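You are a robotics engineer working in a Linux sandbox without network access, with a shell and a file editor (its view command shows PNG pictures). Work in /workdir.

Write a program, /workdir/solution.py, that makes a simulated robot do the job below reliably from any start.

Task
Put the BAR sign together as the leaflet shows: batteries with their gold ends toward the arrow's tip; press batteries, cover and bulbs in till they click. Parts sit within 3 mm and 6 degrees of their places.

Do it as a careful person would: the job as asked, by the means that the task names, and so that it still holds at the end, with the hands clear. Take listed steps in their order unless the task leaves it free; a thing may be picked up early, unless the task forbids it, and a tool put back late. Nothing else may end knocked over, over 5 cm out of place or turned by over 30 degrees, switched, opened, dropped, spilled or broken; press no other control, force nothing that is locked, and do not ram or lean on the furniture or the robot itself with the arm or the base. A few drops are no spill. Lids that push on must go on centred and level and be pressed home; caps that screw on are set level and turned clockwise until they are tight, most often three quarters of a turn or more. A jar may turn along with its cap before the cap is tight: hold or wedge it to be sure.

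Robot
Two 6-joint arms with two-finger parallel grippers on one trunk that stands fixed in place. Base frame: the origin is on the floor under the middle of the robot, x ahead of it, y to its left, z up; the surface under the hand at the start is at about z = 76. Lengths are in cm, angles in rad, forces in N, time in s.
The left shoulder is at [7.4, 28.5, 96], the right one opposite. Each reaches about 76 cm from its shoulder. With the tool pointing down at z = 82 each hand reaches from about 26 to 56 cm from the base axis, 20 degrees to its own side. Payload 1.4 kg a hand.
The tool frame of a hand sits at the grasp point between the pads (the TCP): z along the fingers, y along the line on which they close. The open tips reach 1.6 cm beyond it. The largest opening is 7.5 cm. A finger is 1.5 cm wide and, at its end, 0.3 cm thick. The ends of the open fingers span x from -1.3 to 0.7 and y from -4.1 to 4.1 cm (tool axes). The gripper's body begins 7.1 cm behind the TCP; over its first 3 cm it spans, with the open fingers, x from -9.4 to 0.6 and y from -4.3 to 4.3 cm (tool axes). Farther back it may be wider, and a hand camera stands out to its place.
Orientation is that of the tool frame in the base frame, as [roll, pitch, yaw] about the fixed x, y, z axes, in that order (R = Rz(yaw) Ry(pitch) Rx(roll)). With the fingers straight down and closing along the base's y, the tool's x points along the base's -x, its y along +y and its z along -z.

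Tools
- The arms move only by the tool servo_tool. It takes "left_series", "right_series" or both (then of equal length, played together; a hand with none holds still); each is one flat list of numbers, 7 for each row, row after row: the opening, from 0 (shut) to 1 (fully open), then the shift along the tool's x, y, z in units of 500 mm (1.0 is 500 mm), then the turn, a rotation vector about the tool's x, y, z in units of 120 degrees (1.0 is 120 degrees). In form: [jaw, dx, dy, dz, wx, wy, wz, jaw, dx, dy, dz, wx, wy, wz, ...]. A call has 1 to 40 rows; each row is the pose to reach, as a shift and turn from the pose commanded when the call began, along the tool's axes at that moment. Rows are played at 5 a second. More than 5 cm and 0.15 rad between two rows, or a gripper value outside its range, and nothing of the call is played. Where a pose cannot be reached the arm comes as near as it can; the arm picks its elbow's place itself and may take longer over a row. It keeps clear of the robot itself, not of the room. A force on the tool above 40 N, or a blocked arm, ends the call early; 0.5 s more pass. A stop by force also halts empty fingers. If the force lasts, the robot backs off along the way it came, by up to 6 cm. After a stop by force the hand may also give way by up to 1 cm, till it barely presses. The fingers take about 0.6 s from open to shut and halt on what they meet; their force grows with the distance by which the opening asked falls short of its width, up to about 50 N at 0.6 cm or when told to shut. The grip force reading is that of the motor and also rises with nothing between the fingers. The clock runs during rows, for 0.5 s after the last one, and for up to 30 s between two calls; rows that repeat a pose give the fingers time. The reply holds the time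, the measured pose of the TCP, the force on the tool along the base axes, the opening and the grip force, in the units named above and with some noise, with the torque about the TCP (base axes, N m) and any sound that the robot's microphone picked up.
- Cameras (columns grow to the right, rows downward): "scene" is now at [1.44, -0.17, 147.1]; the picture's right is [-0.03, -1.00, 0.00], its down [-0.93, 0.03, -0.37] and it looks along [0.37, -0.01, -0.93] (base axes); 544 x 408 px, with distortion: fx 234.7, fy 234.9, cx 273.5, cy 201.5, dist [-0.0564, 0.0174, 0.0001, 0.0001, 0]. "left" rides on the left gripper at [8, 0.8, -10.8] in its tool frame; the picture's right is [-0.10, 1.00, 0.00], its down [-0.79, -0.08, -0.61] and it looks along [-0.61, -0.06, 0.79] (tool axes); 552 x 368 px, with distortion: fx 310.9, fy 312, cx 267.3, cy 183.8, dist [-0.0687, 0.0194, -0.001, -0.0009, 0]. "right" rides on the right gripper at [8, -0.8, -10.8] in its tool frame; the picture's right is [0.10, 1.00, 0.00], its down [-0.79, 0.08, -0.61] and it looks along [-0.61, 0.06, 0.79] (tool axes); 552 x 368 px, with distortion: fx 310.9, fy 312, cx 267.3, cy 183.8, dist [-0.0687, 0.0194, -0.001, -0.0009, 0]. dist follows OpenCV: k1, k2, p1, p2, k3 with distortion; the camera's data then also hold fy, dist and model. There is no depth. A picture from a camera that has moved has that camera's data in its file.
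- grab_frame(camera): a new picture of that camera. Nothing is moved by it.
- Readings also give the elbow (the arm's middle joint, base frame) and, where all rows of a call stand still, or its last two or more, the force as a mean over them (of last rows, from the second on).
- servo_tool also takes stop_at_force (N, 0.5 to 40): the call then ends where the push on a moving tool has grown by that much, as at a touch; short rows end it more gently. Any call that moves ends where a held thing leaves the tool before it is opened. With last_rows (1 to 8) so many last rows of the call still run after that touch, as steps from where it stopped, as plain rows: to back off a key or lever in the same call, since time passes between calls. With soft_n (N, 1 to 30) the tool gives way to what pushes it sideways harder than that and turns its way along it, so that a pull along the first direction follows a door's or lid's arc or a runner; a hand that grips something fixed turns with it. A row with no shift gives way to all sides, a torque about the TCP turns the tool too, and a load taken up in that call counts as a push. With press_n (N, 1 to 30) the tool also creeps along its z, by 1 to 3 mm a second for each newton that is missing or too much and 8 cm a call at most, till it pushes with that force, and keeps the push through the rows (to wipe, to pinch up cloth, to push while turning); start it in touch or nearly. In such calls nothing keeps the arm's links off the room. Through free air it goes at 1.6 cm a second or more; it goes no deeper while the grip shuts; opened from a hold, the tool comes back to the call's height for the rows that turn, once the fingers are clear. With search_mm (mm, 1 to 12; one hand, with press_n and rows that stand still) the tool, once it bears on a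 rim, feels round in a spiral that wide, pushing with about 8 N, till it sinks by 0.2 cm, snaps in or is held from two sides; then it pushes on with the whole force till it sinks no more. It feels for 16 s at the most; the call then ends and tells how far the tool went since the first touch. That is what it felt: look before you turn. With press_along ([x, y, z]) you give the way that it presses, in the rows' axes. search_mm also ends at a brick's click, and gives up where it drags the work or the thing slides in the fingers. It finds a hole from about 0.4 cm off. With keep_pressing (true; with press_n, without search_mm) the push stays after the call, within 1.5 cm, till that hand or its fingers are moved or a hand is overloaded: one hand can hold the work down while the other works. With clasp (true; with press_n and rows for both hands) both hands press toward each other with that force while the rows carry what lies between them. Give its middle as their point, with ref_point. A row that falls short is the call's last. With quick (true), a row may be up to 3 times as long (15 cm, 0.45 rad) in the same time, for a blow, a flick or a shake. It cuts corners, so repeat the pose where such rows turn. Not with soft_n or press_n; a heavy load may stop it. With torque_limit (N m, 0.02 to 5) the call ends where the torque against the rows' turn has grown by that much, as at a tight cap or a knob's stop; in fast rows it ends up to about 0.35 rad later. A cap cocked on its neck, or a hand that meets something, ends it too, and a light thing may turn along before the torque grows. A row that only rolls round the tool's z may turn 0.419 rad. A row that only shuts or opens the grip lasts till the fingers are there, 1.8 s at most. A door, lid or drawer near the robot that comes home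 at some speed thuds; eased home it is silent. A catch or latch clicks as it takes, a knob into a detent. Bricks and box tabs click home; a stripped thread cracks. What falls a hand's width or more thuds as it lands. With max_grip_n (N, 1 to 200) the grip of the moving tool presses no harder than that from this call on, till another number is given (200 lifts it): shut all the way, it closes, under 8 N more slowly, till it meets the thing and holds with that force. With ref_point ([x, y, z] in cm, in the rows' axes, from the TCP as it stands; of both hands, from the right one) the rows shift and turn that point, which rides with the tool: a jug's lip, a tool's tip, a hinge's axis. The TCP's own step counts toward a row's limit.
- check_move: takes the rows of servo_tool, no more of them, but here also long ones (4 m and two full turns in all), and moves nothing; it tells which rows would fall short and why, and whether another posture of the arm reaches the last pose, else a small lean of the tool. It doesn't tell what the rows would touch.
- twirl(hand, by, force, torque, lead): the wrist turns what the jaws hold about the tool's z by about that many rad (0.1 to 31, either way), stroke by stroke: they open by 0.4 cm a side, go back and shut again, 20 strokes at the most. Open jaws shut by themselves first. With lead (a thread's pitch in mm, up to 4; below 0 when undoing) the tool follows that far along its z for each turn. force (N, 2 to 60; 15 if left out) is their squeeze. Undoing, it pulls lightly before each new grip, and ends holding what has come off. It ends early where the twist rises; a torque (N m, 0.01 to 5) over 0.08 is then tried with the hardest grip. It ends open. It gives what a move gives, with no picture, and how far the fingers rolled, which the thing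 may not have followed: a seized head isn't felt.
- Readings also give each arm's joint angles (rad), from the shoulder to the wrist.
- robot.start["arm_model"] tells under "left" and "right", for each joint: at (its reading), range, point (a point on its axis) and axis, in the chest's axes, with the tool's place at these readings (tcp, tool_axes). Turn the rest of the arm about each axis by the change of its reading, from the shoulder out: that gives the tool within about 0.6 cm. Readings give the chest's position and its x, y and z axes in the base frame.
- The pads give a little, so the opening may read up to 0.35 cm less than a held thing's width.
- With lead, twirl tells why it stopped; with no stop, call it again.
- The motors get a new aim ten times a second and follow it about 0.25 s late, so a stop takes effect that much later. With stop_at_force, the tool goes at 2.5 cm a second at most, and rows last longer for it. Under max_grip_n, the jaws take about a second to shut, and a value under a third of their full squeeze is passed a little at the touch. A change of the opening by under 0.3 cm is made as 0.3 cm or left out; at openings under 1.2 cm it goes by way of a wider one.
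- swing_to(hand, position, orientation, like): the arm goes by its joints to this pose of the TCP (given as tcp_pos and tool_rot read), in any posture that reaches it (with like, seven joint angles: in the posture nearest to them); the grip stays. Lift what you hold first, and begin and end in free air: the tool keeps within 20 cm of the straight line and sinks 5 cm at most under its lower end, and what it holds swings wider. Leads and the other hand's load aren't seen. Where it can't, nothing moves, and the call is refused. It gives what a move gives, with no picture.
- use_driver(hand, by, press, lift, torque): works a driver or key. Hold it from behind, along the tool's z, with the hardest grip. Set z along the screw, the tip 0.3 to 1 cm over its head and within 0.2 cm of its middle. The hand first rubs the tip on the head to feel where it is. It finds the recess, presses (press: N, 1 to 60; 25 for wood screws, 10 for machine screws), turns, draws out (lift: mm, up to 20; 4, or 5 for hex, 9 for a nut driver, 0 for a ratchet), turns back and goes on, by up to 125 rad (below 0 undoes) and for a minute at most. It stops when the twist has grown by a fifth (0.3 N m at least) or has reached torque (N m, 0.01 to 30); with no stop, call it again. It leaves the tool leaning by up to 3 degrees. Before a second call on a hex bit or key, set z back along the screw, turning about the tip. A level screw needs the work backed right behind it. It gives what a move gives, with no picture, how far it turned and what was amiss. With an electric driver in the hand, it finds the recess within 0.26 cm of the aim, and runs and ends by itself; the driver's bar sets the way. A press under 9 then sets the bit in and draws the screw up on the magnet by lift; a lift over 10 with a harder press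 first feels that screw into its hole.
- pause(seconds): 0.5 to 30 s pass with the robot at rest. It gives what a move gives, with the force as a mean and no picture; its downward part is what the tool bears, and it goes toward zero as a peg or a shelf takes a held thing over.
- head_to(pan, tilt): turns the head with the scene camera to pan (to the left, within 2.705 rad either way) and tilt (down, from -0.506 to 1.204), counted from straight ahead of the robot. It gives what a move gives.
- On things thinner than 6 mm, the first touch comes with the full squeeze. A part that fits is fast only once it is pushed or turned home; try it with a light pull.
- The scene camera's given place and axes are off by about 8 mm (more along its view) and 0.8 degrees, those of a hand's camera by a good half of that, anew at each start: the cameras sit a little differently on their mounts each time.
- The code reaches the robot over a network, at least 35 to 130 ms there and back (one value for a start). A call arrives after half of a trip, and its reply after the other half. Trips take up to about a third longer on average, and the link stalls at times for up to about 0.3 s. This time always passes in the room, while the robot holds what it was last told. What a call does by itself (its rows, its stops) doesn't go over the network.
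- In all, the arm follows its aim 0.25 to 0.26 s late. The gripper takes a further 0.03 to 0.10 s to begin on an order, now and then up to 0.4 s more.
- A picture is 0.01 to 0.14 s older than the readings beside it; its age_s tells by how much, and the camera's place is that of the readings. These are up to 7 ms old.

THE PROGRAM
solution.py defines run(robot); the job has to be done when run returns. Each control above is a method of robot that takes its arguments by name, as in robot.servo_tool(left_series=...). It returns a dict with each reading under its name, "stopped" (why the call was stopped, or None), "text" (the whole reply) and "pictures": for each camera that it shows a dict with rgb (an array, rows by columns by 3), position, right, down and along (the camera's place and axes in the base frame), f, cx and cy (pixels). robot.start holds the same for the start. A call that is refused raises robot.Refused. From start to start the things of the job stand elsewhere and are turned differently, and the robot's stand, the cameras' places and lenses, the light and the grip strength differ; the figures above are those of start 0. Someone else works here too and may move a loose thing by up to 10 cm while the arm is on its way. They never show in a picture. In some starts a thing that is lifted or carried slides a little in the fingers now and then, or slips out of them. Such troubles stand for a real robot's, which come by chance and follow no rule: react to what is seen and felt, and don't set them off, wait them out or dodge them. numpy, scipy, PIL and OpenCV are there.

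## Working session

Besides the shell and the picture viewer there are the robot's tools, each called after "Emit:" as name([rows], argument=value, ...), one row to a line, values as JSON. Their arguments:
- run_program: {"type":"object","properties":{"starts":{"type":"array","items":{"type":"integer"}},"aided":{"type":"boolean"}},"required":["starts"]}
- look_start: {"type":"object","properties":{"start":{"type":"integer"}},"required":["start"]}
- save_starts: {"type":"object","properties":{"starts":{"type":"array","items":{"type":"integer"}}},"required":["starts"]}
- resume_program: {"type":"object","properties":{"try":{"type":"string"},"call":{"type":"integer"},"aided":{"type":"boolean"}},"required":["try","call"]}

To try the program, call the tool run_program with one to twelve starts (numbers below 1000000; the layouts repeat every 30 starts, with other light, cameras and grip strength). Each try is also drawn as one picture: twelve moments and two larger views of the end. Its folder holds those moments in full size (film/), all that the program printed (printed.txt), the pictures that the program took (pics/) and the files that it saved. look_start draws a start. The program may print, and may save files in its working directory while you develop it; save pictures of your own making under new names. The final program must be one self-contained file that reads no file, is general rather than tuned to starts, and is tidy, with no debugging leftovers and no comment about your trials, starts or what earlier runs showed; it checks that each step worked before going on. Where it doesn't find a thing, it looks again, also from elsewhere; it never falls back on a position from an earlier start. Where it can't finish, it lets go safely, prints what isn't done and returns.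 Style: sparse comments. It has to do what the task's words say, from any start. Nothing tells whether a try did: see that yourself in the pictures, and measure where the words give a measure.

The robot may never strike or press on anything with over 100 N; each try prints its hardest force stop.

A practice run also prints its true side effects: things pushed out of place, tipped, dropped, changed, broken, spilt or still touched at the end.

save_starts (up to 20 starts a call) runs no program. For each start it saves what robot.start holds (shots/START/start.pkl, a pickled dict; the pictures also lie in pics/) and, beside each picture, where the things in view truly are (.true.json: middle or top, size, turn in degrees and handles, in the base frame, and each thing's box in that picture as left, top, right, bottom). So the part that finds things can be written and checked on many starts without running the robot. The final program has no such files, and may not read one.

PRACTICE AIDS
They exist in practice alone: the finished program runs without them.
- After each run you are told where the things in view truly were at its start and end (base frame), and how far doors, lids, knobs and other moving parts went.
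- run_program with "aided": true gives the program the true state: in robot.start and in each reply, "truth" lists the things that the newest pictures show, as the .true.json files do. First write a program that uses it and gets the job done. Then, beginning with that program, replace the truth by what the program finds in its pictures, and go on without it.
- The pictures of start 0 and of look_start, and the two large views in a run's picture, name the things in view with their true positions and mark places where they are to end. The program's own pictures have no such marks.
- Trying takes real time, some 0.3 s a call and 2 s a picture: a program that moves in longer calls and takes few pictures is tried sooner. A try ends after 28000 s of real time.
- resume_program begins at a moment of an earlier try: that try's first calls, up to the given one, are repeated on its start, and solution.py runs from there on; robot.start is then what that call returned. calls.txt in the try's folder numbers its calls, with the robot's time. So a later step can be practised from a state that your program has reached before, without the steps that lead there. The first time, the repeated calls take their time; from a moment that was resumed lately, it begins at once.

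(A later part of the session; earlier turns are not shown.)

```bash
cd /workdir && cat build.sh && wc -l src/*.py && cat src/a_geometry.py src/b_pictures.py
```

```text
#!/bin/sh
cd /workdir; cat src/*.py > lib.py; cat lib.py "$@" > solution.py
  118 src/a_geometry.py
  311 src/b_pictures.py
   49 src/c_hand.py
  238 src/d_kit.py
  250 src/e_arm.py
  165 src/f_room.py
  109 src/g_plan.py
 1240 total
"""Assembles the BAR sign: batteries, cover, letter tiles, white bulbs, yellow bulbs.

Lengths are in cm. Poses are 4x4 matrices; a small motion is a rotation vector followed by a shift.
"""
import itertools

import cv2
import numpy as np
from scipy.spatial.transform import Rotation

X, Y, Z = np.eye(3)
DOWN = np.diag([-1.0, 1.0, -1.0])
DEG = np.pi / 180


class Trouble(Exception):
    """A step did not work."""


# ---------------------------------------------------------------- geometry

def rot(w):
    return cv2.Rodrigues(np.asarray(w, float))[0]


def rotvec(R):
    return Rotation.from_matrix(R).as_rotvec()


def pose(p=(0, 0, 0), R=np.eye(3)):
    T = np.eye(4)
    T[:3, :3], T[:3, 3] = R, p
    return T


def level(p, yaw=0.0):
    return pose(p, rot(Z * yaw))


def motion(d):
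    return pose(d[3:], rot(d[:3]))


def between(A, B):
    D = inv(A) @ B
    return np.r_[rotvec(D[:3, :3]), D[:3, 3]]


def inv(T):
    return np.linalg.inv(T)


def apply(T, P):
    return np.asarray(P, float) @ T[:3, :3].T + T[:3, 3]


def shifted(T, d):
    return pose(d) @ T


def norm(v):
    return np.linalg.norm(v, axis=-1)


def unit(v):
    return v / np.maximum(norm(v), 1e-9)[..., None]


def heading(v):
    return np.arctan2(v[1], v[0])


def slant(T):
    return np.arccos(np.clip(T[2, 2], -1, 1))


def flat(T, height):
    return level((T[0, 3], T[1, 3], height), heading(T[:3, 0]))


def corners(half):
    return np.array(list(itertools.product((-1, 1), repeat=3))) * half


def block(low, high):
    """A box, as (pose, half sizes)."""
    return pose(np.add(low, high) / 2), np.subtract(high, low) / 2


def carried(T, boxes):
    return [(T @ B, half) for B, half in boxes]


def clearance(P, boxes, most=6.0):
    """Signed distance from each point to the nearest box, capped at most."""
    Q = P.reshape(-1, 3)
    best = np.full(len(Q), most)
    for B, half in boxes:
        near = np.arange(len(Q))
        for k, extent in list(enumerate(np.abs(B[:3, :3]) @ half + most))[::-1]:
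            near = near[np.abs(Q[near, k] - B[k, 3]) < extent]
        d = np.abs((Q[near] - B[:3, 3]) @ B[:3, :3]) - half
        best[near] = np.minimum(best[near], norm(np.maximum(d, 0)) + np.minimum(d.max(-1), 0))
    return best.reshape(P.shape[:-1])


def hidden(eye, P, boxes, margin=0.1):
    """Which points lie behind a box, seen from eye. A box does not hide its own surface."""
    out = np.zeros(len(P), bool)
    for B, half in boxes:
        e, Q = (eye - B[:3, 3]) @ B[:3, :3], (P - B[:3, 3]) @ B[:3, :3]
        ray = Q - e + 1e-9
        a, b = (-half - margin - e) / ray, (half + margin - e) / ray
        enter, leave = np.minimum(a, b).max(1), np.maximum(a, b).min(1)
        out |= (enter < leave) & (enter < 1) & (leave > 0) & (np.abs((np.abs(Q) - half).max(1)) > margin)
    return out


# ---------------------------------------------------------------- pictures

# Ranges of log(red/green), log(blue/green) and of the brightest channel.
COLOURS = {
    'red': ((0.54, 3), (-0.25, 0.3), (25, 400)),
    'green': ((-0.55, -0.14), (-0.35, -0.04), (25, 220)),
    'blue': ((-1.2, -0.05), (0.22, 3), (30, 400)),
    'teal': ((-3, -0.24), (-0.08, 0.16), (35, 400)),
    'yellow': ((-0.02, 0.42), (-3, -0.62), (50, 400)),
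    'gold': ((-0.04, 0.27), (-1.2, -0.22), (50, 400)),
    'white': ((-0.13, 0.14), (-0.2, 0.1), (135, 400)),
    'cream': ((-0.13, 0.15), (-0.26, 0.08), (110, 400)),
    'black': ((-0.14, 0.17), (-0.14, 0.15), (-50, 125)),
    'dark': ((-0.2, 0.6), (-0.6, 0.2), (-50, 80)),
}
SWELL = 0.4
MAT = (-0.32, -0.17, 110)
# Channel weights whose sum rises outward across each kind of edge on the sign.
CONTRASTS = {'bright': (0, -0.5, -0.5), 'on red': (1, -0.3, -0.3), 'hole': (0.5, 0.5, 0.5), 'wood': (-1, 0, 0)}


class Picture:
    def __init__(self, data):
        self.rgb = cv2.GaussianBlur(np.asarray(data['rgb'], np.float32), (0, 0), 0.7)
        self.focal = np.array([data['f'], data.get('fy', data['f'])])
        self.centre = np.array([data['cx'], data['cy']])
        self.dist = np.array(data.get('dist', np.zeros(5)), float)
        axes = np.array([data['right'], data['down'], data['along']], float).T
        self.place = pose(data['position'], rot(rotvec(axes)))
        self.free = np.ones(self.rgb.shape[:2], np.float32)
        self.tones, self.maps = balanced_tones(self.rgb), {}

    def project(self, P):
        """Pixels of points given in the camera's frame."""
        x, y = np.moveaxis(P[..., :2] / np.maximum(P[..., 2:], 0.05), -1, 0).clip(-2, 2)
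        k1, k2, p1, p2 = self.dist[:4]
        r2 = x * x + y * y
        scale = 1 + k1 * r2 + k2 * r2 * r2
        u = x * scale + 2 * p1 * x * y + p2 * (r2 + 2 * x * x)
        v = y * scale + 2 * p2 * x * y + p1 * (r2 + 2 * y * y)
        return np.stack([u, v], -1) * self.focal + self.centre

    def pixels(self, P):
        return self.project(apply(inv(self.place), P))

    def cover(self, P):
        """Leaves the outline of these camera-frame points out of all searches."""
        hull = cv2.convexHull(np.round(self.project(P)).astype(np.int32))
        cv2.fillConvexPoly(self.free, hull, 0)
        cv2.polylines(self.free, [hull], True, 0, 3)

    def colour(self, name):
        """How well each pixel matches a colour, from 0 to 1."""
        if name not in self.maps:
            self.maps[name] = colour_match(self.tones, name)
        return self.maps[name]


def colour_match(tones, name):
    match = np.float32(1)
    for value, (low, high), soft in zip(tones, COLOURS[name], (0.08, 0.08, 30)):
        match = match * np.clip(0.5 + np.minimum(value - low, high - value) / soft, 0, 1)
    return match


def balanced_tones(rgb):
    """The three values that COLOURS speaks of, with the camera's cast and brightness taken out by the green mat."""
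    r, g, b = np.moveaxis(np.log(rgb + 10), -1, 0)
    tones = np.stack([r - g, b - g, rgb.max(2)])
    mat = colour_match(tones, 'green') > 0.5
    if mat.mean() > 0.015:
        seen = np.median(tones[:, mat], 1)
        tones[:2] -= np.clip(seen[:2] - MAT[:2], -0.12, 0.12)[:, None, None] * np.clip((258 - tones[2]) / 30, 0, 1)
        tones[2] *= np.clip(MAT[2] / seen[2], 0.7, 1.4) ** 0.7
    return tones


def sample(image, uv, how=cv2.INTER_LINEAR):
    rows = np.asarray(uv, np.float32).reshape(-1, uv.shape[-2], 2)
    return cv2.remap(image, rows, None, how).reshape(uv.shape[:-1] + image.shape[2:])


class Mark:
    """Points of a model that show a colour ('on'), that do not ('off'), or beyond whose outline it ends ('around')."""

    def __init__(self, kind, colour, points, normals, weight=1.0):
        self.kind, self.colour, self.weight = kind, colour, weight
        self.points = np.array(points, float)
        self.normals = np.broadcast_to(normals, self.points.shape)

    def match(self, pic, T):
        turn = T[:, :3, :3].transpose(0, 2, 1)
        P, normals = self.points @ turn + T[:, None, :3, 3], self.normals @ turn
        facing = -(unit(P) * normals).sum(-1)
        weight = np.clip(facing, 0, 0.5) + 1e-6
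        if self.kind == 'around':
            P, weight = P + normals * (0.15 + 1.6 * P[..., 2:] / pic.focal[0]), np.exp(-(facing / 0.25) ** 2) + 1e-6
        uv = pic.project(P)
        match, free = sample(pic.colour(self.colour), uv), sample(pic.free, uv)
        match = free * (match if self.kind == 'on' else 1 - match) + (1 - free) * 0.5
        return (match * weight).sum(1) / weight.sum(1)


class Pattern:
    """Points of a model that are light, and others that are dark."""
    weight = 1.0

    def __init__(self, light, dark):
        self.points = np.vstack([light, dark])
        self.signs = np.r_[np.ones(len(light)), -np.ones(len(dark))]

    def match(self, pic, T):
        uv = pic.project(self.points @ T[:, :3, :3].transpose(0, 2, 1) + T[:, None, :3, 3])
        free = sample(pic.free, uv) + 1e-6
        a, b = (v - (v * free).sum(1, keepdims=True) / free.sum(1, keepdims=True) for v in (sample(pic.rgb, uv)[..., 0], self.signs))
        agree = (a * b * free).sum(1) / np.sqrt(((a * a + 25) * free).sum(1) * (b * b * free).sum(1) + 1e-9)
        return np.clip(agree, 0, 1) * free.mean(1) + 0.4 * (1 - free.mean(1))


def likeness(pic, shape, poses):
    """How well the picture shows the shape at each pose, from 0 to 1."""
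    T = inv(pic.place) @ poses
    matches = [np.concatenate([mark.match(pic, T[i:i + 2000]) for i in range(0, len(T), 2000)]) for mark in shape.marks]
    return np.exp(np.average(np.log(0.15 + 0.85 * np.array(matches)), 0, [mark.weight for mark in shape.marks]))


def climb(pic, shape, start, spread, rounds=9, crowd=70):
    """Improves a pose by random steps about the world's axes; returns its likeness and the pose."""
    draw = np.random.default_rng(0)
    spread, best = np.array(spread, float), np.zeros(6)
    for i in range(rounds):
        steps = best + draw.normal(size=(crowd, 6)) * spread * 0.75 ** i
        steps[0] = best
        poses = np.tile(start, (crowd, 1, 1))
        poses[:, :3, :3] = Rotation.from_rotvec(steps[:, :3]).as_matrix() @ start[:3, :3]
        poses[:, :3, 3] += steps[:, 3:]
        scores = likeness(pic, shape, poses)
        order = np.argsort(0.002 * np.square(steps / (spread + 1e-9)).sum(1) - scores)
        best = steps[order[:5]].mean(0) if i < rounds - 2 else steps[order[0]]
    return scores[order[0]], poses[order[0]]


def search(pic, shape, poses, spread, most=6, apart=1.5):
    """The best of many poses, each improved, as a sorted list of (likeness, pose)."""
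    if not len(poses):
        return []
    scores, found = likeness(pic, shape, poses), []
    while len(found) < most and scores.max() > 0.52:
        T = poses[scores.argmax()]
        found.append(climb(pic, shape, T, spread))
        turned = np.einsum('nij,ij->n', poses[:, :3, :3], T[:3, :3]) < 2.4
        scores[(norm(poses[:, :3, 3] - T[:3, 3]) < apart) & ~turned] = 0
    return sorted(found, key=lambda item: -item[0])


# An edge is (kind, points, tangents, outward directions).

def line(kind, a, b, out, spacing=0.6):
    a, b = np.array(a, float), np.array(b, float)
    n = max(1, round(norm(b - a) / spacing))
    return kind, a + np.outer((np.arange(n) + 0.5) / n, b - a), np.tile(unit(b - a), (n, 1)), np.tile(out, (n, 1))


def arc(kind, centre, axis, middle, radius, span=1.3, n=8):
    angles = np.linspace(-span, span, n)[:, None]
    out = np.cos(angles) * middle + np.sin(angles) * np.cross(axis, middle)
    return kind, centre + radius * out, np.cross(axis, out), out


def loop(kind, points, sign=1, spacing=0.6):
    points = np.array(points, float)
    return [line(kind, a, b, sign * unit(np.cross(b - a, Z)), spacing) for a, b in zip(points, np.roll(points, -1, 0))]


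def box_edges(kind, half, bevel, eye, spacing=0.33):
    """The outline of a box with rounded edges."""
    edges = []
    for k, a, b in itertools.product(range(3), (-1, 1), (-1, 1)):
        along, first, second = np.roll(np.eye(3), -k, 0) * [[1], [a], [b]]
        middle, run = (first + second) * (half - bevel), along * (half - 0.2)
        if (first @ (eye - middle)) * (second @ (eye - middle)) < 0:
            out = unit(np.cross(along, eye - middle))
            out *= np.sign(out @ (first + second))
            edges.append(line(kind, middle + bevel * out - run, middle + bevel * out + run, out, spacing))
    return edges


def drum_edges(kind, axis, low, high, radius, eye, ends):
    """The sides of a cylinder, and the outline of the ends whose direction along the axis is listed."""
    up = eye - axis * (eye @ axis)
    lean, up = min(0.9, radius / norm(up)), unit(up)
    edges = []
    for s in (-1, 1):
        out = lean * up + s * np.sqrt(1 - lean ** 2) * np.cross(axis, up)
        edges.append(line(kind, low * axis + radius * out, high * axis + radius * out, out, 0.22))
    for s in ends:
        centre = axis * (high if s > 0 else low)
        edges.append(arc(kind, centre, axis, -up, radius, 1.1) if s * axis @ (eye - centre) > 0 else
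                     arc(kind, centre, axis, up, radius, 1.1)[:3] + (np.tile(s * axis, (8, 1)),))
    return edges


def ball_edges(kind, radius, eye):
    view, ratio = unit(eye), radius / norm(eye)
    middle = unit(Z - view * view[2] + 1e-3 * X)
    return [arc(kind, view * radius * ratio, view, middle, radius * np.sqrt(1 - ratio ** 2), 3.06, 44)]


def rectangle(u, half_u, half_v, z):
    return [(u - half_u, -half_v, z), (u + half_u, -half_v, z), (u + half_u, half_v, z), (u - half_u, half_v, z)]


def edge_strength(pic, kind, uv):
    """Edge strength along rows of pixels that run outward in half-pixel steps, less four steps at each end."""
    rgb = sample(pic.rgb, uv, cv2.INTER_CUBIC)
    if kind == 'ridge':
        level_ = rgb[..., 1:].mean(-1)
        sides = np.stack([level_[:, 8:], level_[:, :-8]])
        return level_[:, 4:-4] - (sides.max(0) + sides.mean(0)) / 2
    rise = rgb[:, 5:-3] - rgb[:, 3:-5]
    if kind in CONTRASTS:
        return rise @ np.array(CONTRASTS[kind])
    if kind == 'finger':
        return norm(rise) * (rise.max(-1) > 0)
    if kind == 'crease':
        return norm(rise)
    match = sample(pic.colour(kind), uv)
    deeper = sample(pic.colour(kind), uv - 5 * (uv[:, 1:2] - uv[:, :1]))
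    return norm(rise), 0.1 + np.maximum(match, 0.8 * deeper)[:, :-8] * (1 - 0.8 * match[:, 8:])


def find_edges(pic, T, edges, reach, boxes):
    """Looks for each edge point along its normal. T is the model's pose in the camera's frame."""
    kinds = np.concatenate([[e[0]] * len(e[1]) for e in edges])
    P, along, out = (np.vstack([e[i] for e in edges]) for i in (1, 2, 3))
    uv = pic.project(apply(T, P))
    normal = unit((pic.project(apply(T, P + 0.01 * along)) - uv)[:, ::-1] * (-1, 1))
    normal *= np.sign(((pic.project(apply(T, P + 0.01 * out)) - uv) * normal).sum(1))[:, None]
    seen = sample(pic.free, uv[:, None] + np.array([-2, 0, 2])[:, None] * normal[:, None]).min(1) > 0.99
    seen &= (apply(T, P)[:, 2] > 3) & ~hidden(inv(T)[:3, 3], P, boxes)
    kinds, P, uv, normal = kinds[seen], P[seen], uv[seen], normal[seen]
    steps = np.arange(-reach - 2, reach + 2.01, 0.5)
    offset, found = np.zeros(len(P)), np.zeros(len(P), bool)
    for kind in set(kinds):
        mine = kinds == kind
        track = uv[mine, None] + steps[:, None] * normal[mine, None]
        strength, weight = edge_strength(pic, kind, track), 1
        if kind in COLOURS:
            strength, weight = strength
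        free = sample(pic.free, track)
        score = np.maximum(strength, 0) ** 0.7 * weight * np.exp(-0.7 * (steps[4:-4] / reach) ** 2)
        score *= free[:, 8:] * free[:, :-8]
        peak = (strength[:, 1:-1] >= strength[:, 2:]) & (strength[:, 1:-1] >= strength[:, :-2])
        score = score[:, 1:-1] * peak
        i, rows = score.argmax(1), np.arange(mine.sum())
        a, b, c = (strength[rows, i + k] for k in range(3))
        offset[mine] = steps[i + 5] + 0.25 * (a - c) / np.minimum(a - 2 * b + c, -1e-6)
        found[mine] = score[rows, i] > 1.2
    outline = np.isin(kinds, list(COLOURS))
    return P[found], (uv + offset[:, None] * normal)[found], normal[found], outline[found], len(P)


class Fit:
    """Aligns a model's edges with a picture.

    guess is the model's pose in the world, edges a function of the eye in the model's frame, and
    spread tells how far the guess may be off, as a motion of the frame pivot (given in the world).
    A seventh unknown is the number of pixels by which blur and glare swell a coloured outline.
    """

    def __init__(self, pic, guess, edges, spread, reaches, boxes=(), pivot=None, start=None):
        pivot = pose(guess[:3, 3]) if pivot is None else pivot
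        before, after = inv(pic.place) @ pivot, inv(pivot) @ guess
        prior = np.diag(1 / np.square([*spread, SWELL]))
        d = np.zeros(7) if start is None else np.r_[between(pivot, start @ inv(after)), 0]
        info, self.count, self.share, self.score = np.zeros((7, 7)), 0, 0.0, 0.0
        for reach in reaches:
            T = before @ motion(d[:6]) @ after
            P, uv, normal, outline, seen = find_edges(pic, T, edges(inv(T)[:3, 3]), reach, carried(inv(pic.place @ T), boxes))
            if len(P) < 6:
                self.count, self.share = 0, 0.0
                break

            def miss(d):
                return ((pic.project(apply(before @ motion(d[:6]) @ after, P)) - uv) * normal).sum(1) + d[6] * outline

            noise = max(0.35, reach / 5)
            for _ in range(4):
                r = miss(d)
                J = np.array([miss(d + e) - r for e in np.eye(7) * 1e-5]).T / 1e-5
                weighted = J.T / (noise ** 2 + r ** 2) / 3
                info = weighted @ J
                d = d - np.linalg.solve(info + prior, weighted @ r + prior @ d)
            self.count = int((np.abs(miss(d)) < 0.8).sum())
            self.share, self.score = self.count / seen, 2 * self.count - seen - d @ prior @ d
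        self.motion, self.pose, self.swell = d[:6], pivot @ motion(d[:6]) @ after, d[6]
        self.info = info[:6, :6] - np.outer(info[6, :6], info[6, :6]) / (info + prior)[6, 6]
        self.spread = np.sqrt(np.diag(np.linalg.inv(info + prior)))[:6]


def best_fit(fits, least, count, enough=2):
    """The best of the fits that match a share and a count of their edge points. A share of enough ends the trying."""
    good = []
    for fit in fits:
        if fit.count >= count and fit.share > least:
            good.append(fit)
            if fit.share > enough:
                break
    return max(good, key=lambda fit: fit.score, default=None)
```

```bash
cd /workdir && cat src/c_hand.py src/d_kit.py
```

```text
# ---------------------------------------------------------------- the hand (tool frame)

FINGER_Z = np.array([-4.5, -3.5, -2.5, -1.5, -0.5, 0.5, 1.5])
FINGER_FRONT = [0.72, 0.74, 0.71, 0.83, 0.65, 0.73, 0.70]
FINGER_BACK = [-4.6, -3.93, -3.3, -2.67, -2.07, -1.35, -0.4]
FINGER_THICK = [2.07, 1.63, 1.26, 0.70, 0.64, 0.40, 0.24]
TIP = 1.6
FULL = 7.5


def finger_edges(width):
    edges = []
    for s in (-1, 1):
        outer = np.c_[FINGER_FRONT, s * (width / 2 + np.array(FINGER_THICK)), FINGER_Z]
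        inner = np.c_[FINGER_BACK, np.full(7, s * width / 2), FINGER_Z][1:]
        edges += [line('finger', a, b, s * Y, 0.25) for a, b in zip(outer, outer[1:])]
        edges += [line('finger', a, b, -s * Y, 0.35) for a, b in zip(inner, inner[1:])]
    return edges


def hand_outlines(width):
    """Convex pieces that cover the hand in its own camera's picture."""
    pieces = [np.array(list(itertools.product((-4, 0.8), (-7, 7), (-8, -6))), float)]
    sections = [(TIP, -0.32, 0.26), (0.5, -1.35, 0.44), (-1.4, -2.65, 0.8), (-4.5, -4.7, 2.15), (-6.3, -6.5, 2.9)]
    for s, pair in itertools.product((-1, 1), zip(sections, sections[1:])):
        pieces.append(np.array([(x, s * (width / 2 + t), z) for z, back, thick in pair
                                for x in (back, 0.76) for t in (0, thick)]))
    return pieces


def hand_points(width):
    """Balls (x, y, z, radius) that cover the fingers, the gripper's body and the camera."""
    balls = []
    for z in (TIP, 1.3, 0.95, 0.55, 0.1, -0.4, -1, -1.7, -2.5, -3.4, -4.3, -5.3, -6.3):
        back = np.interp(z, [-6.3, -1.4, 0.5, TIP], [-6.5, -2.65, -1.35, -0.32])
        thick = np.interp(z, [-6.3, -4.5, -1.4, 0.5, TIP], [2.9, 2.15, 0.8, 0.44, 0.26])
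        for x in np.linspace(back, 0.74, 4 if z == TIP else 2):
            balls += [(x, s * (width / 2 + t), z, 0) for s in (-1, 1) for t in (0, thick)]
    balls += itertools.product(np.linspace(-8.6, -0.2, 5), np.linspace(-3.5, 3.5, 4), [-7.9], [1.1])
    balls += itertools.product((-7.4, -1.4), (-2.5, 2.5), (-11, -15), [2.6])
    balls += [(8.5, y, -11.45, 1.75) for y in (-0.85, 0.85)] + [(6, 0, -12.5, 1.75), (3, 0, -12.5, 1.75)]
    return np.array(balls, float)


def hand_turn(azimuth, tilt, roll=0.0):
    """The tool's axes with its fingers leaning from straight down toward a compass direction."""
    return rot(Z * azimuth) @ rot(-Y * tilt) @ DOWN @ rot(Z * roll)


# ---------------------------------------------------------------- the kit
# The sign's frame: x toward the arrow's tip, y toward the letters' tops, z up from the board.

TABLE, BOARD_HEIGHT, TRAY_TOP = 76.0, 1.2, 1.8
FACE, RIM, FRAME_TOP, SOCKET_TOP, HOLDER_TOP = 1.9, 2.69, 2.456, 3.135, 3.28
OUTLINE = np.array([(-17.6, -7.08), (7.7, -7.08), (7.7, -11.02), (18.12, 0), (7.7, 11.02), (7.7, 7.08), (-17.6, 7.08)])
HOLDER, SLOTS = -13.27, (1.49, -1.49)
FRAMES = {'B': -5.8, 'A': -0.41, 'R': 4.99}
SOCKETS = {'white': [(0, 5), (10.2, 0), (0, -5)], 'yellow': [(9.6, 6), (-8.5, 5), (15, 0), (9.6, -6), (-8.5, -5)]}
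ALL_SOCKETS = SOCKETS['white'] + SOCKETS['yellow']
LETTERS = {
    'B': [[(-1.16, 0.12), (0.32, 0.12), (0.72, 0.34), (0.91, 0.78), (0.91, 1.16), (0.72, 1.6), (0.32, 1.8), (-1.16, 1.8),
           (-1.16, -1.8), (0.42, -1.8), (0.93, -1.55), (1.15, -1.12), (1.15, -0.58), (0.93, -0.15), (0.32, 0.12)]],
    'A': [[(-1.26, -1.81), (0, 1.81), (1.26, -1.81)], [(-0.86, -0.71), (0.86, -0.71)]],
    'R': [[(-1.15, -1.84), (-1.15, 1.8), (0.41, 1.8), (0.88, 1.57), (1.1, 1.11), (1.1, 0.61), (0.88, 0.17), (0.41, -0.08),
           (-1.15, -0.08)], [(0.05, -0.08), (1.15, -1.84)]],
}


def grid(*values):
    return np.array(list(itertools.product(*values)), float)


def tube(axis, heights, radius, n=8):
    """Points on a cylinder, and their normals."""
    out = np.array([rot(axis * angle) @ Y for angle in np.arange(n) * 2 * np.pi / n])
    return np.vstack([h * axis + radius * out for h in heights]), np.tile(out, (len(heights), 1))


def box_marks(colour, half):
    sides, rim = [], []
    for k, a, t in itertools.product(range(3), (-1, 1), (-0.8, 0, 0.8)):
        along, first, second = np.roll(np.eye(3), -k, 0) * [[1], [a], [1]]
        sides += [((along * t + first + second * u) * half, first) for u in (-0.8, 0, 0.8)]
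        for b, angle in itertools.product((-1, 1), (0.3, 0.785, 1.27)):
            rim.append(((along * t + first + b * second) * half, first * np.cos(angle) + b * second * np.sin(angle)))
    return [Mark('on', colour, *zip(*sides)), Mark('around', colour, *zip(*rim))]


class Board:
    """The green mat with the bulbs' tray. Its origin is the middle of its top."""
    pose, half = None, np.array([38.5, 15.0, BOARD_HEIGHT / 2])
    tray = block((14, -13.6, 0), (36, -3.8, TRAY_TOP))
    holes = grid((16, 22, 28, 34), (-11.6, -5.8), [TRAY_TOP])
    backdrop = [block((-70, 18, 4), (70, 40, 30)), block((-40, 16, -2), (26, 40, 4))]
    solid = [block(-half * (1, 1, 2), half * (1, 1, 0)), tray]
    solid += [block(p - (0.3, 0.15, 0), p + (0.3, 0.15, 0.3)) for p in grid((-32.3, -29.3, -23.7, -20.7), (-12.6, -10.8), [0])]

    def __init__(self):
        _, inside, _, out = (np.vstack(column) for column in zip(*loop('', rectangle(0, 38.5, 15, 0), 1, 3)))
        tray = grid(np.linspace(15, 35, 6), (-12.8, -8.7, -4.6), [TRAY_TOP])
        self.marks = [Mark('on', 'green', inside - 0.9 * out, Z), Mark('off', 'green', inside + 0.9 * out, Z),
                      Mark('on', 'green', inside - 2.5 * out, Z), Mark('off', 'green', tray, Z)]

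    def edges(self, eye):
        centre, half = self.tray[0][:3, 3], self.tray[1]
        tray = [(kind, P + centre, along, out) for kind, P, along, out in box_edges('wood', half, 0, eye - centre, 0.6)]
        return loop('green', rectangle(0, 38.5, 15, 0), 1, 1.0) + tray


class Sign:
    pose = None

    def __init__(self):
        self.fittings = [block((u - 0.9, v - 0.9, FACE), (u + 0.9, v + 0.9, SOCKET_TOP)) for u, v in ALL_SOCKETS]
        self.fittings += [block((u - 0.2, -2.6, FACE), (u + 0.2, 2.6, HOLDER_TOP)) for u in (HOLDER - 2.76, HOLDER + 2.76)]
        for a, b in zip(OUTLINE, np.roll(OUTLINE, -1, 0)):
            wall = level(np.r_[(a + b) / 2, RIM / 2], heading(b - a))
            self.fittings.append((wall, np.array([norm(b - a) / 2, 0.12, RIM / 2])))
        self.floors = [block((-17.6, -7.08, 0), (10, 7.08, FACE)), block((-8.45, -3.14, 0), (7.63, 3.14, FRAME_TOP)),
                       block((HOLDER - 2.96, -2.6, 0), (HOLDER + 2.96, 2.6, 2.06)),
                       (level((12.5, 0, FACE / 2), np.pi / 4), np.array([3.9, 3.9, FACE / 2]))]
        self.solid = self.fittings + self.floors
        self.solid += [block((HOLDER + u - 0.25, -2.55, 0), (HOLDER + u + 0.25, 2.55, 2.85)) for u in (-1.6, 1.6)]
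        _, rim, _, out = (np.vstack(column) for column in zip(*loop('', np.c_[OUTLINE, np.full(7, FACE)], 1, 1.5)))
        sockets = np.c_[ALL_SOCKETS, np.full(8, 2.6)]
        holder = grid(HOLDER + np.array([-2, 0, 2]), (-1.8, 0, 1.8), [2.3])
        self.marks = [Mark('on', 'red', rim - 1.1 * out + 0.3 * Z, Z), Mark('off', 'red', rim + 1.1 * out + 0.5 * Z, Z),
                      Mark('off', 'red', np.vstack([sockets, holder]), Z)]

    def edges(self, eye):
        edges = loop('ridge', np.c_[OUTLINE, np.full(7, RIM)])
        edges += loop('bright', rectangle(FRAMES['A'], 8.04, 3.14, FRAME_TOP))
        for u in FRAMES.values():
            edges += loop('bright', rectangle(u, 2.235, 2.736, FRAME_TOP), -1)
        for u, v in ALL_SOCKETS:
            near = unit(np.array([eye[0] - u, eye[1] - v, 0]))
            edges += [arc('on red', np.array([u, v, FACE]), Z, near, 0.966),
                      arc('on red', np.array([u, v, SOCKET_TOP]), Z, -near, 0.966),
                      arc('hole', np.array([u, v, SOCKET_TOP]), Z, -near, 0.62, n=6)]
        for s in (-1, 1):
            z = FACE if s * eye[1] > 2.59 else 2.06
            edges.append(line('on red', (HOLDER - 2.5, s * 2.59, z), (HOLDER + 2.5, s * 2.59, z), s * Y))
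            z = FACE if s * (eye[0] - HOLDER) > 2.96 else HOLDER_TOP
            edges.append(line('on red', (HOLDER + s * 2.96, -2.5, z), (HOLDER + s * 2.96, 2.5, z), s * X))
        return edges


class Part:
    """A loose part.

    rests are the ways it can lie on a surface, twins the turns that leave it looking the same, twists the
    turns that closing fingers take out, and entry its height above the seat where it may first touch.
    holds are tool poses in the part's frame, each with its width and a cost.
    """
    pose, sure, fitted, clicks, tips = None, False, False, True, True
    twins, twists, leans, homes = [np.eye(4)], [0], [0], np.zeros((0, 4, 4))
    stances, room, relay = 16, 1.6, 5.0
    spread = (0.1, 0.1, 0.15, 0.4, 0.4, 0.3)

    @property
    def solid(self):
        return [(np.eye(4), self.half)]

    @property
    def rests(self):
        return [level(Z * self.half[2], yaw) for yaw in np.arange(16) * np.pi / 8]

    @property
    def hull(self):
        return np.vstack([apply(B, grid(*[np.linspace(-1, 1, 3 + 2 * (h > 2)) for h in half[:2]], (-1, 1)) * half) for B, half in self.solid])

    def tidy(self, T):
        """Of the poses that look the same, the most upright."""
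        return T

    @staticmethod
    def awkwardness(turns):
        return np.array([25 * (1 - T[2, 2]) for T in turns])


class Slab(Part):
    twists, leans = np.array([0, -10, 10, -20, 20, -30, 30]) * DEG, np.array([0, -12, 12, -24, 24]) * DEG

    @property
    def holds(self):
        holds = []
        for side, tilt, slide, foot in itertools.product(range(4 // len(self.twins)), range(0, 71, 5), (0, 0.8, 1.6), (0.55, 0.85, 1.15)):
            turn = hand_turn(0, tilt * DEG)
            place = (-slide - turn[0] @ (0.1, 0, 1.0), 0, foot - self.half[2] - turn[2] @ (0.74, 0, TIP))
            holds.append((level((0, 0, 0), side * np.pi / 2) @ pose(place, turn), 2 * self.half[1 - side % 2],
                          0.5 * slide ** 2 + (foot / self.half[2]) ** 3 + (tilt / 45) ** 2))
        return holds


class Battery(Part):
    """Its x axis points to the gold end."""
    name, colour, half, entry = 'battery', 'blue', np.array([2.5, 0.715, 0.715]), 1.25
    twins = [pose(R=rot(X * roll * DEG)) for roll in range(-27, 28, 3)]
    holds = [(hand_turn(way, tilt * DEG), depth) for way in (0, np.pi) for tilt in (0, 10, 20, 30) for depth in (0.3, 0.45, 0.6)]
    holds = [(pose((-turn[0] @ (0.1, 0, 1.0), 0, -depth - turn[2] @ (0.74, 0, TIP)), turn), 1.43, 6 * (0.6 - depth) + 8 * turn[0, 2] ** 2)
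             for turn, depth in holds]

    def __init__(self):
        rim, out = tube(X, (-2, -0.8, 0.5), 0.715, 16)
        self.marks = [Mark('on', 'blue', *tube(X, (-2.1, -1.3, -0.4, 0.5), 0.6)), Mark('around', 'blue', rim, out),
                      Mark('off', 'blue', [(-3.4, 0, 0), (1.6, 0, 0.5), (2, 0, 0.5)], Z, 0.5),
                      Mark('on', 'gold', *tube(X, (1.4, 1.9), 0.5), 0.4)]

    def edges(self, eye):
        band = arc('blue', 0.96 * X, X, unit(eye * (0, 1, 1)), 0.715, 1.1)[:3] + (np.tile(X, (8, 1)),)
        return (drum_edges('blue', X, -2.5, 0.96, 0.715, eye, [-1]) + [band] +
                drum_edges('crease', X, 0.96, 2.31, 0.715, eye, [1]))

    def tidy(self, T):
        return T @ pose(R=rot(X * np.arctan2(-T[2, 1], T[2, 2])))


class Cover(Slab):
    name, colour, half, entry = 'cover', 'black', np.array([3.33, 2.95, 1.04]), 1.4
    twins, stances = [np.eye(4), level((0, 0, 0), np.pi)], 8

    def __init__(self):
        self.marks = box_marks('black', self.half)

    def edges(self, eye):
        return box_edges('black', self.half, 0.04, eye)


class Tile(Slab):
    half, entry, clicks = np.array([2.2, 2.7, 0.86]), FRAME_TOP - FACE, False
    solid = [block(-half, half + 0.25 * Z)]

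    def __init__(self, letter, colour):
        self.name, self.colour = 'tile ' + letter, colour
        strokes = [(np.r_[a, 0.82], np.r_[b, 0.82]) for stroke in LETTERS[letter] for a, b in zip(stroke, stroke[1:])]
        spine = np.vstack([line('', a, b, Z, 0.1)[1] for a, b in strokes])
        sides = [line('', a, b, s * unit(np.cross(b - a, Z)), 0.3)[1:] for a, b in strokes for s in (-1, 1)]
        P, along, out = (np.vstack(column) for column in zip(*sides))
        alone = norm((P + 0.5 * out)[:, None] - spine).min(1) > 0.44
        self.flanks = P[alone], along[alone], out[alone]
        bare = grid(np.linspace(-1.85, 1.85, 7), np.linspace(-2.35, 2.35, 8), [0.86])
        bare = bare[norm(bare[:, None] - spine).min(1) > 0.55]
        faces, rim = box_marks(colour, self.half - 0.05)
        upright = np.abs(faces.normals[:, 2]) < 0.5
        letter = spine[::4] + 0.15 * Z
        self.marks = [Mark('on', colour, bare, Z), Pattern(letter, bare) if colour == 'teal' else Pattern(bare, letter), rim,
                      Mark('on', colour, faces.points[upright], faces.normals[upright], 0.4)]

    def edges(self, eye):
        edges = box_edges(self.colour, self.half, 0.2, eye)
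        if eye[2] > 2:
            P, along, side = self.flanks
            out = unit(np.cross(along, eye - P))
            out *= np.sign((out * side).sum(1))[:, None]
            out = np.where(out[:, 2:] < 0, side, out)
            edges.append(('bright' if self.colour == 'teal' else 'hole', P + 0.295 * out, along, out))
        return edges


class Bulb(Part):
    """Its origin is the globe's centre; the stem points along -z."""
    COLLAR, FOOT = -1.77, -2.82
    half, entry, tips = np.array([1.25, 1.25, -FOOT]), 1.05, False
    spread, stances, relay = (0.03, 0.03, 0.3, 0.4, 0.4, 0.1), 1, 7.0
    solid = [block((-1.1, -1.1, -1.1), (1.1, 1.1, 1.25)), block((-0.7, -0.7, FOOT), (0.7, 0.7, -1.1))]
    rests = [level(Z * -FOOT)] + [level(Z * 1.25, yaw) @ pose(R=rot(Y * 76 * DEG)) for yaw in np.arange(12) * np.pi / 6]
    twins = [level((0, 0, 0), yaw) for yaw in np.arange(24) * np.pi / 12]
    homes = np.array([pose(hole + 1.77 * Z) for hole in Board.holes])
    holds = [(pose(R=hand_turn(0, tilt * DEG)) @ pose((0.2, 0, -0.6)), 2.5, (tilt / 35) ** 2) for tilt in range(0, 56, 5)]

    def __init__(self, colour):
        self.name, self.colour = colour + ' bulb', colour
        out = np.array([rot(Z * 2.4 * i) @ rot(Y * np.arccos(1 - (i + 0.5) / 40)) @ Z for i in range(80)])
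        self.marks = [Mark('on', colour, 1.1 * out[:64:2], out[:64:2]), Mark('around', colour, 1.25 * out, out),
                      Mark('on', 'dark', *tube(Z, [-1.6], 0.85, 12), 0.3)]

    def edges(self, eye):
        edges = drum_edges('dark', Z, self.COLLAR, -1.15, 0.87, eye, [-1])
        edges += drum_edges('crease', Z, self.FOOT, self.COLLAR - 0.3, 0.57, eye, [-1])
        shown = [norm(np.cross(e[1], unit(e[1] - eye))) > 1.35 for e in edges]
        return ball_edges(self.colour, 1.25, eye) + [(e[0],) + tuple(a[m] for a in e[1:]) for e, m in zip(edges, shown)]

    def tidy(self, T):
        way = -Z if slant(T) > 0.3 else X
        return T @ level((0, 0, 0), heading(way @ T[:3, :3]))
```

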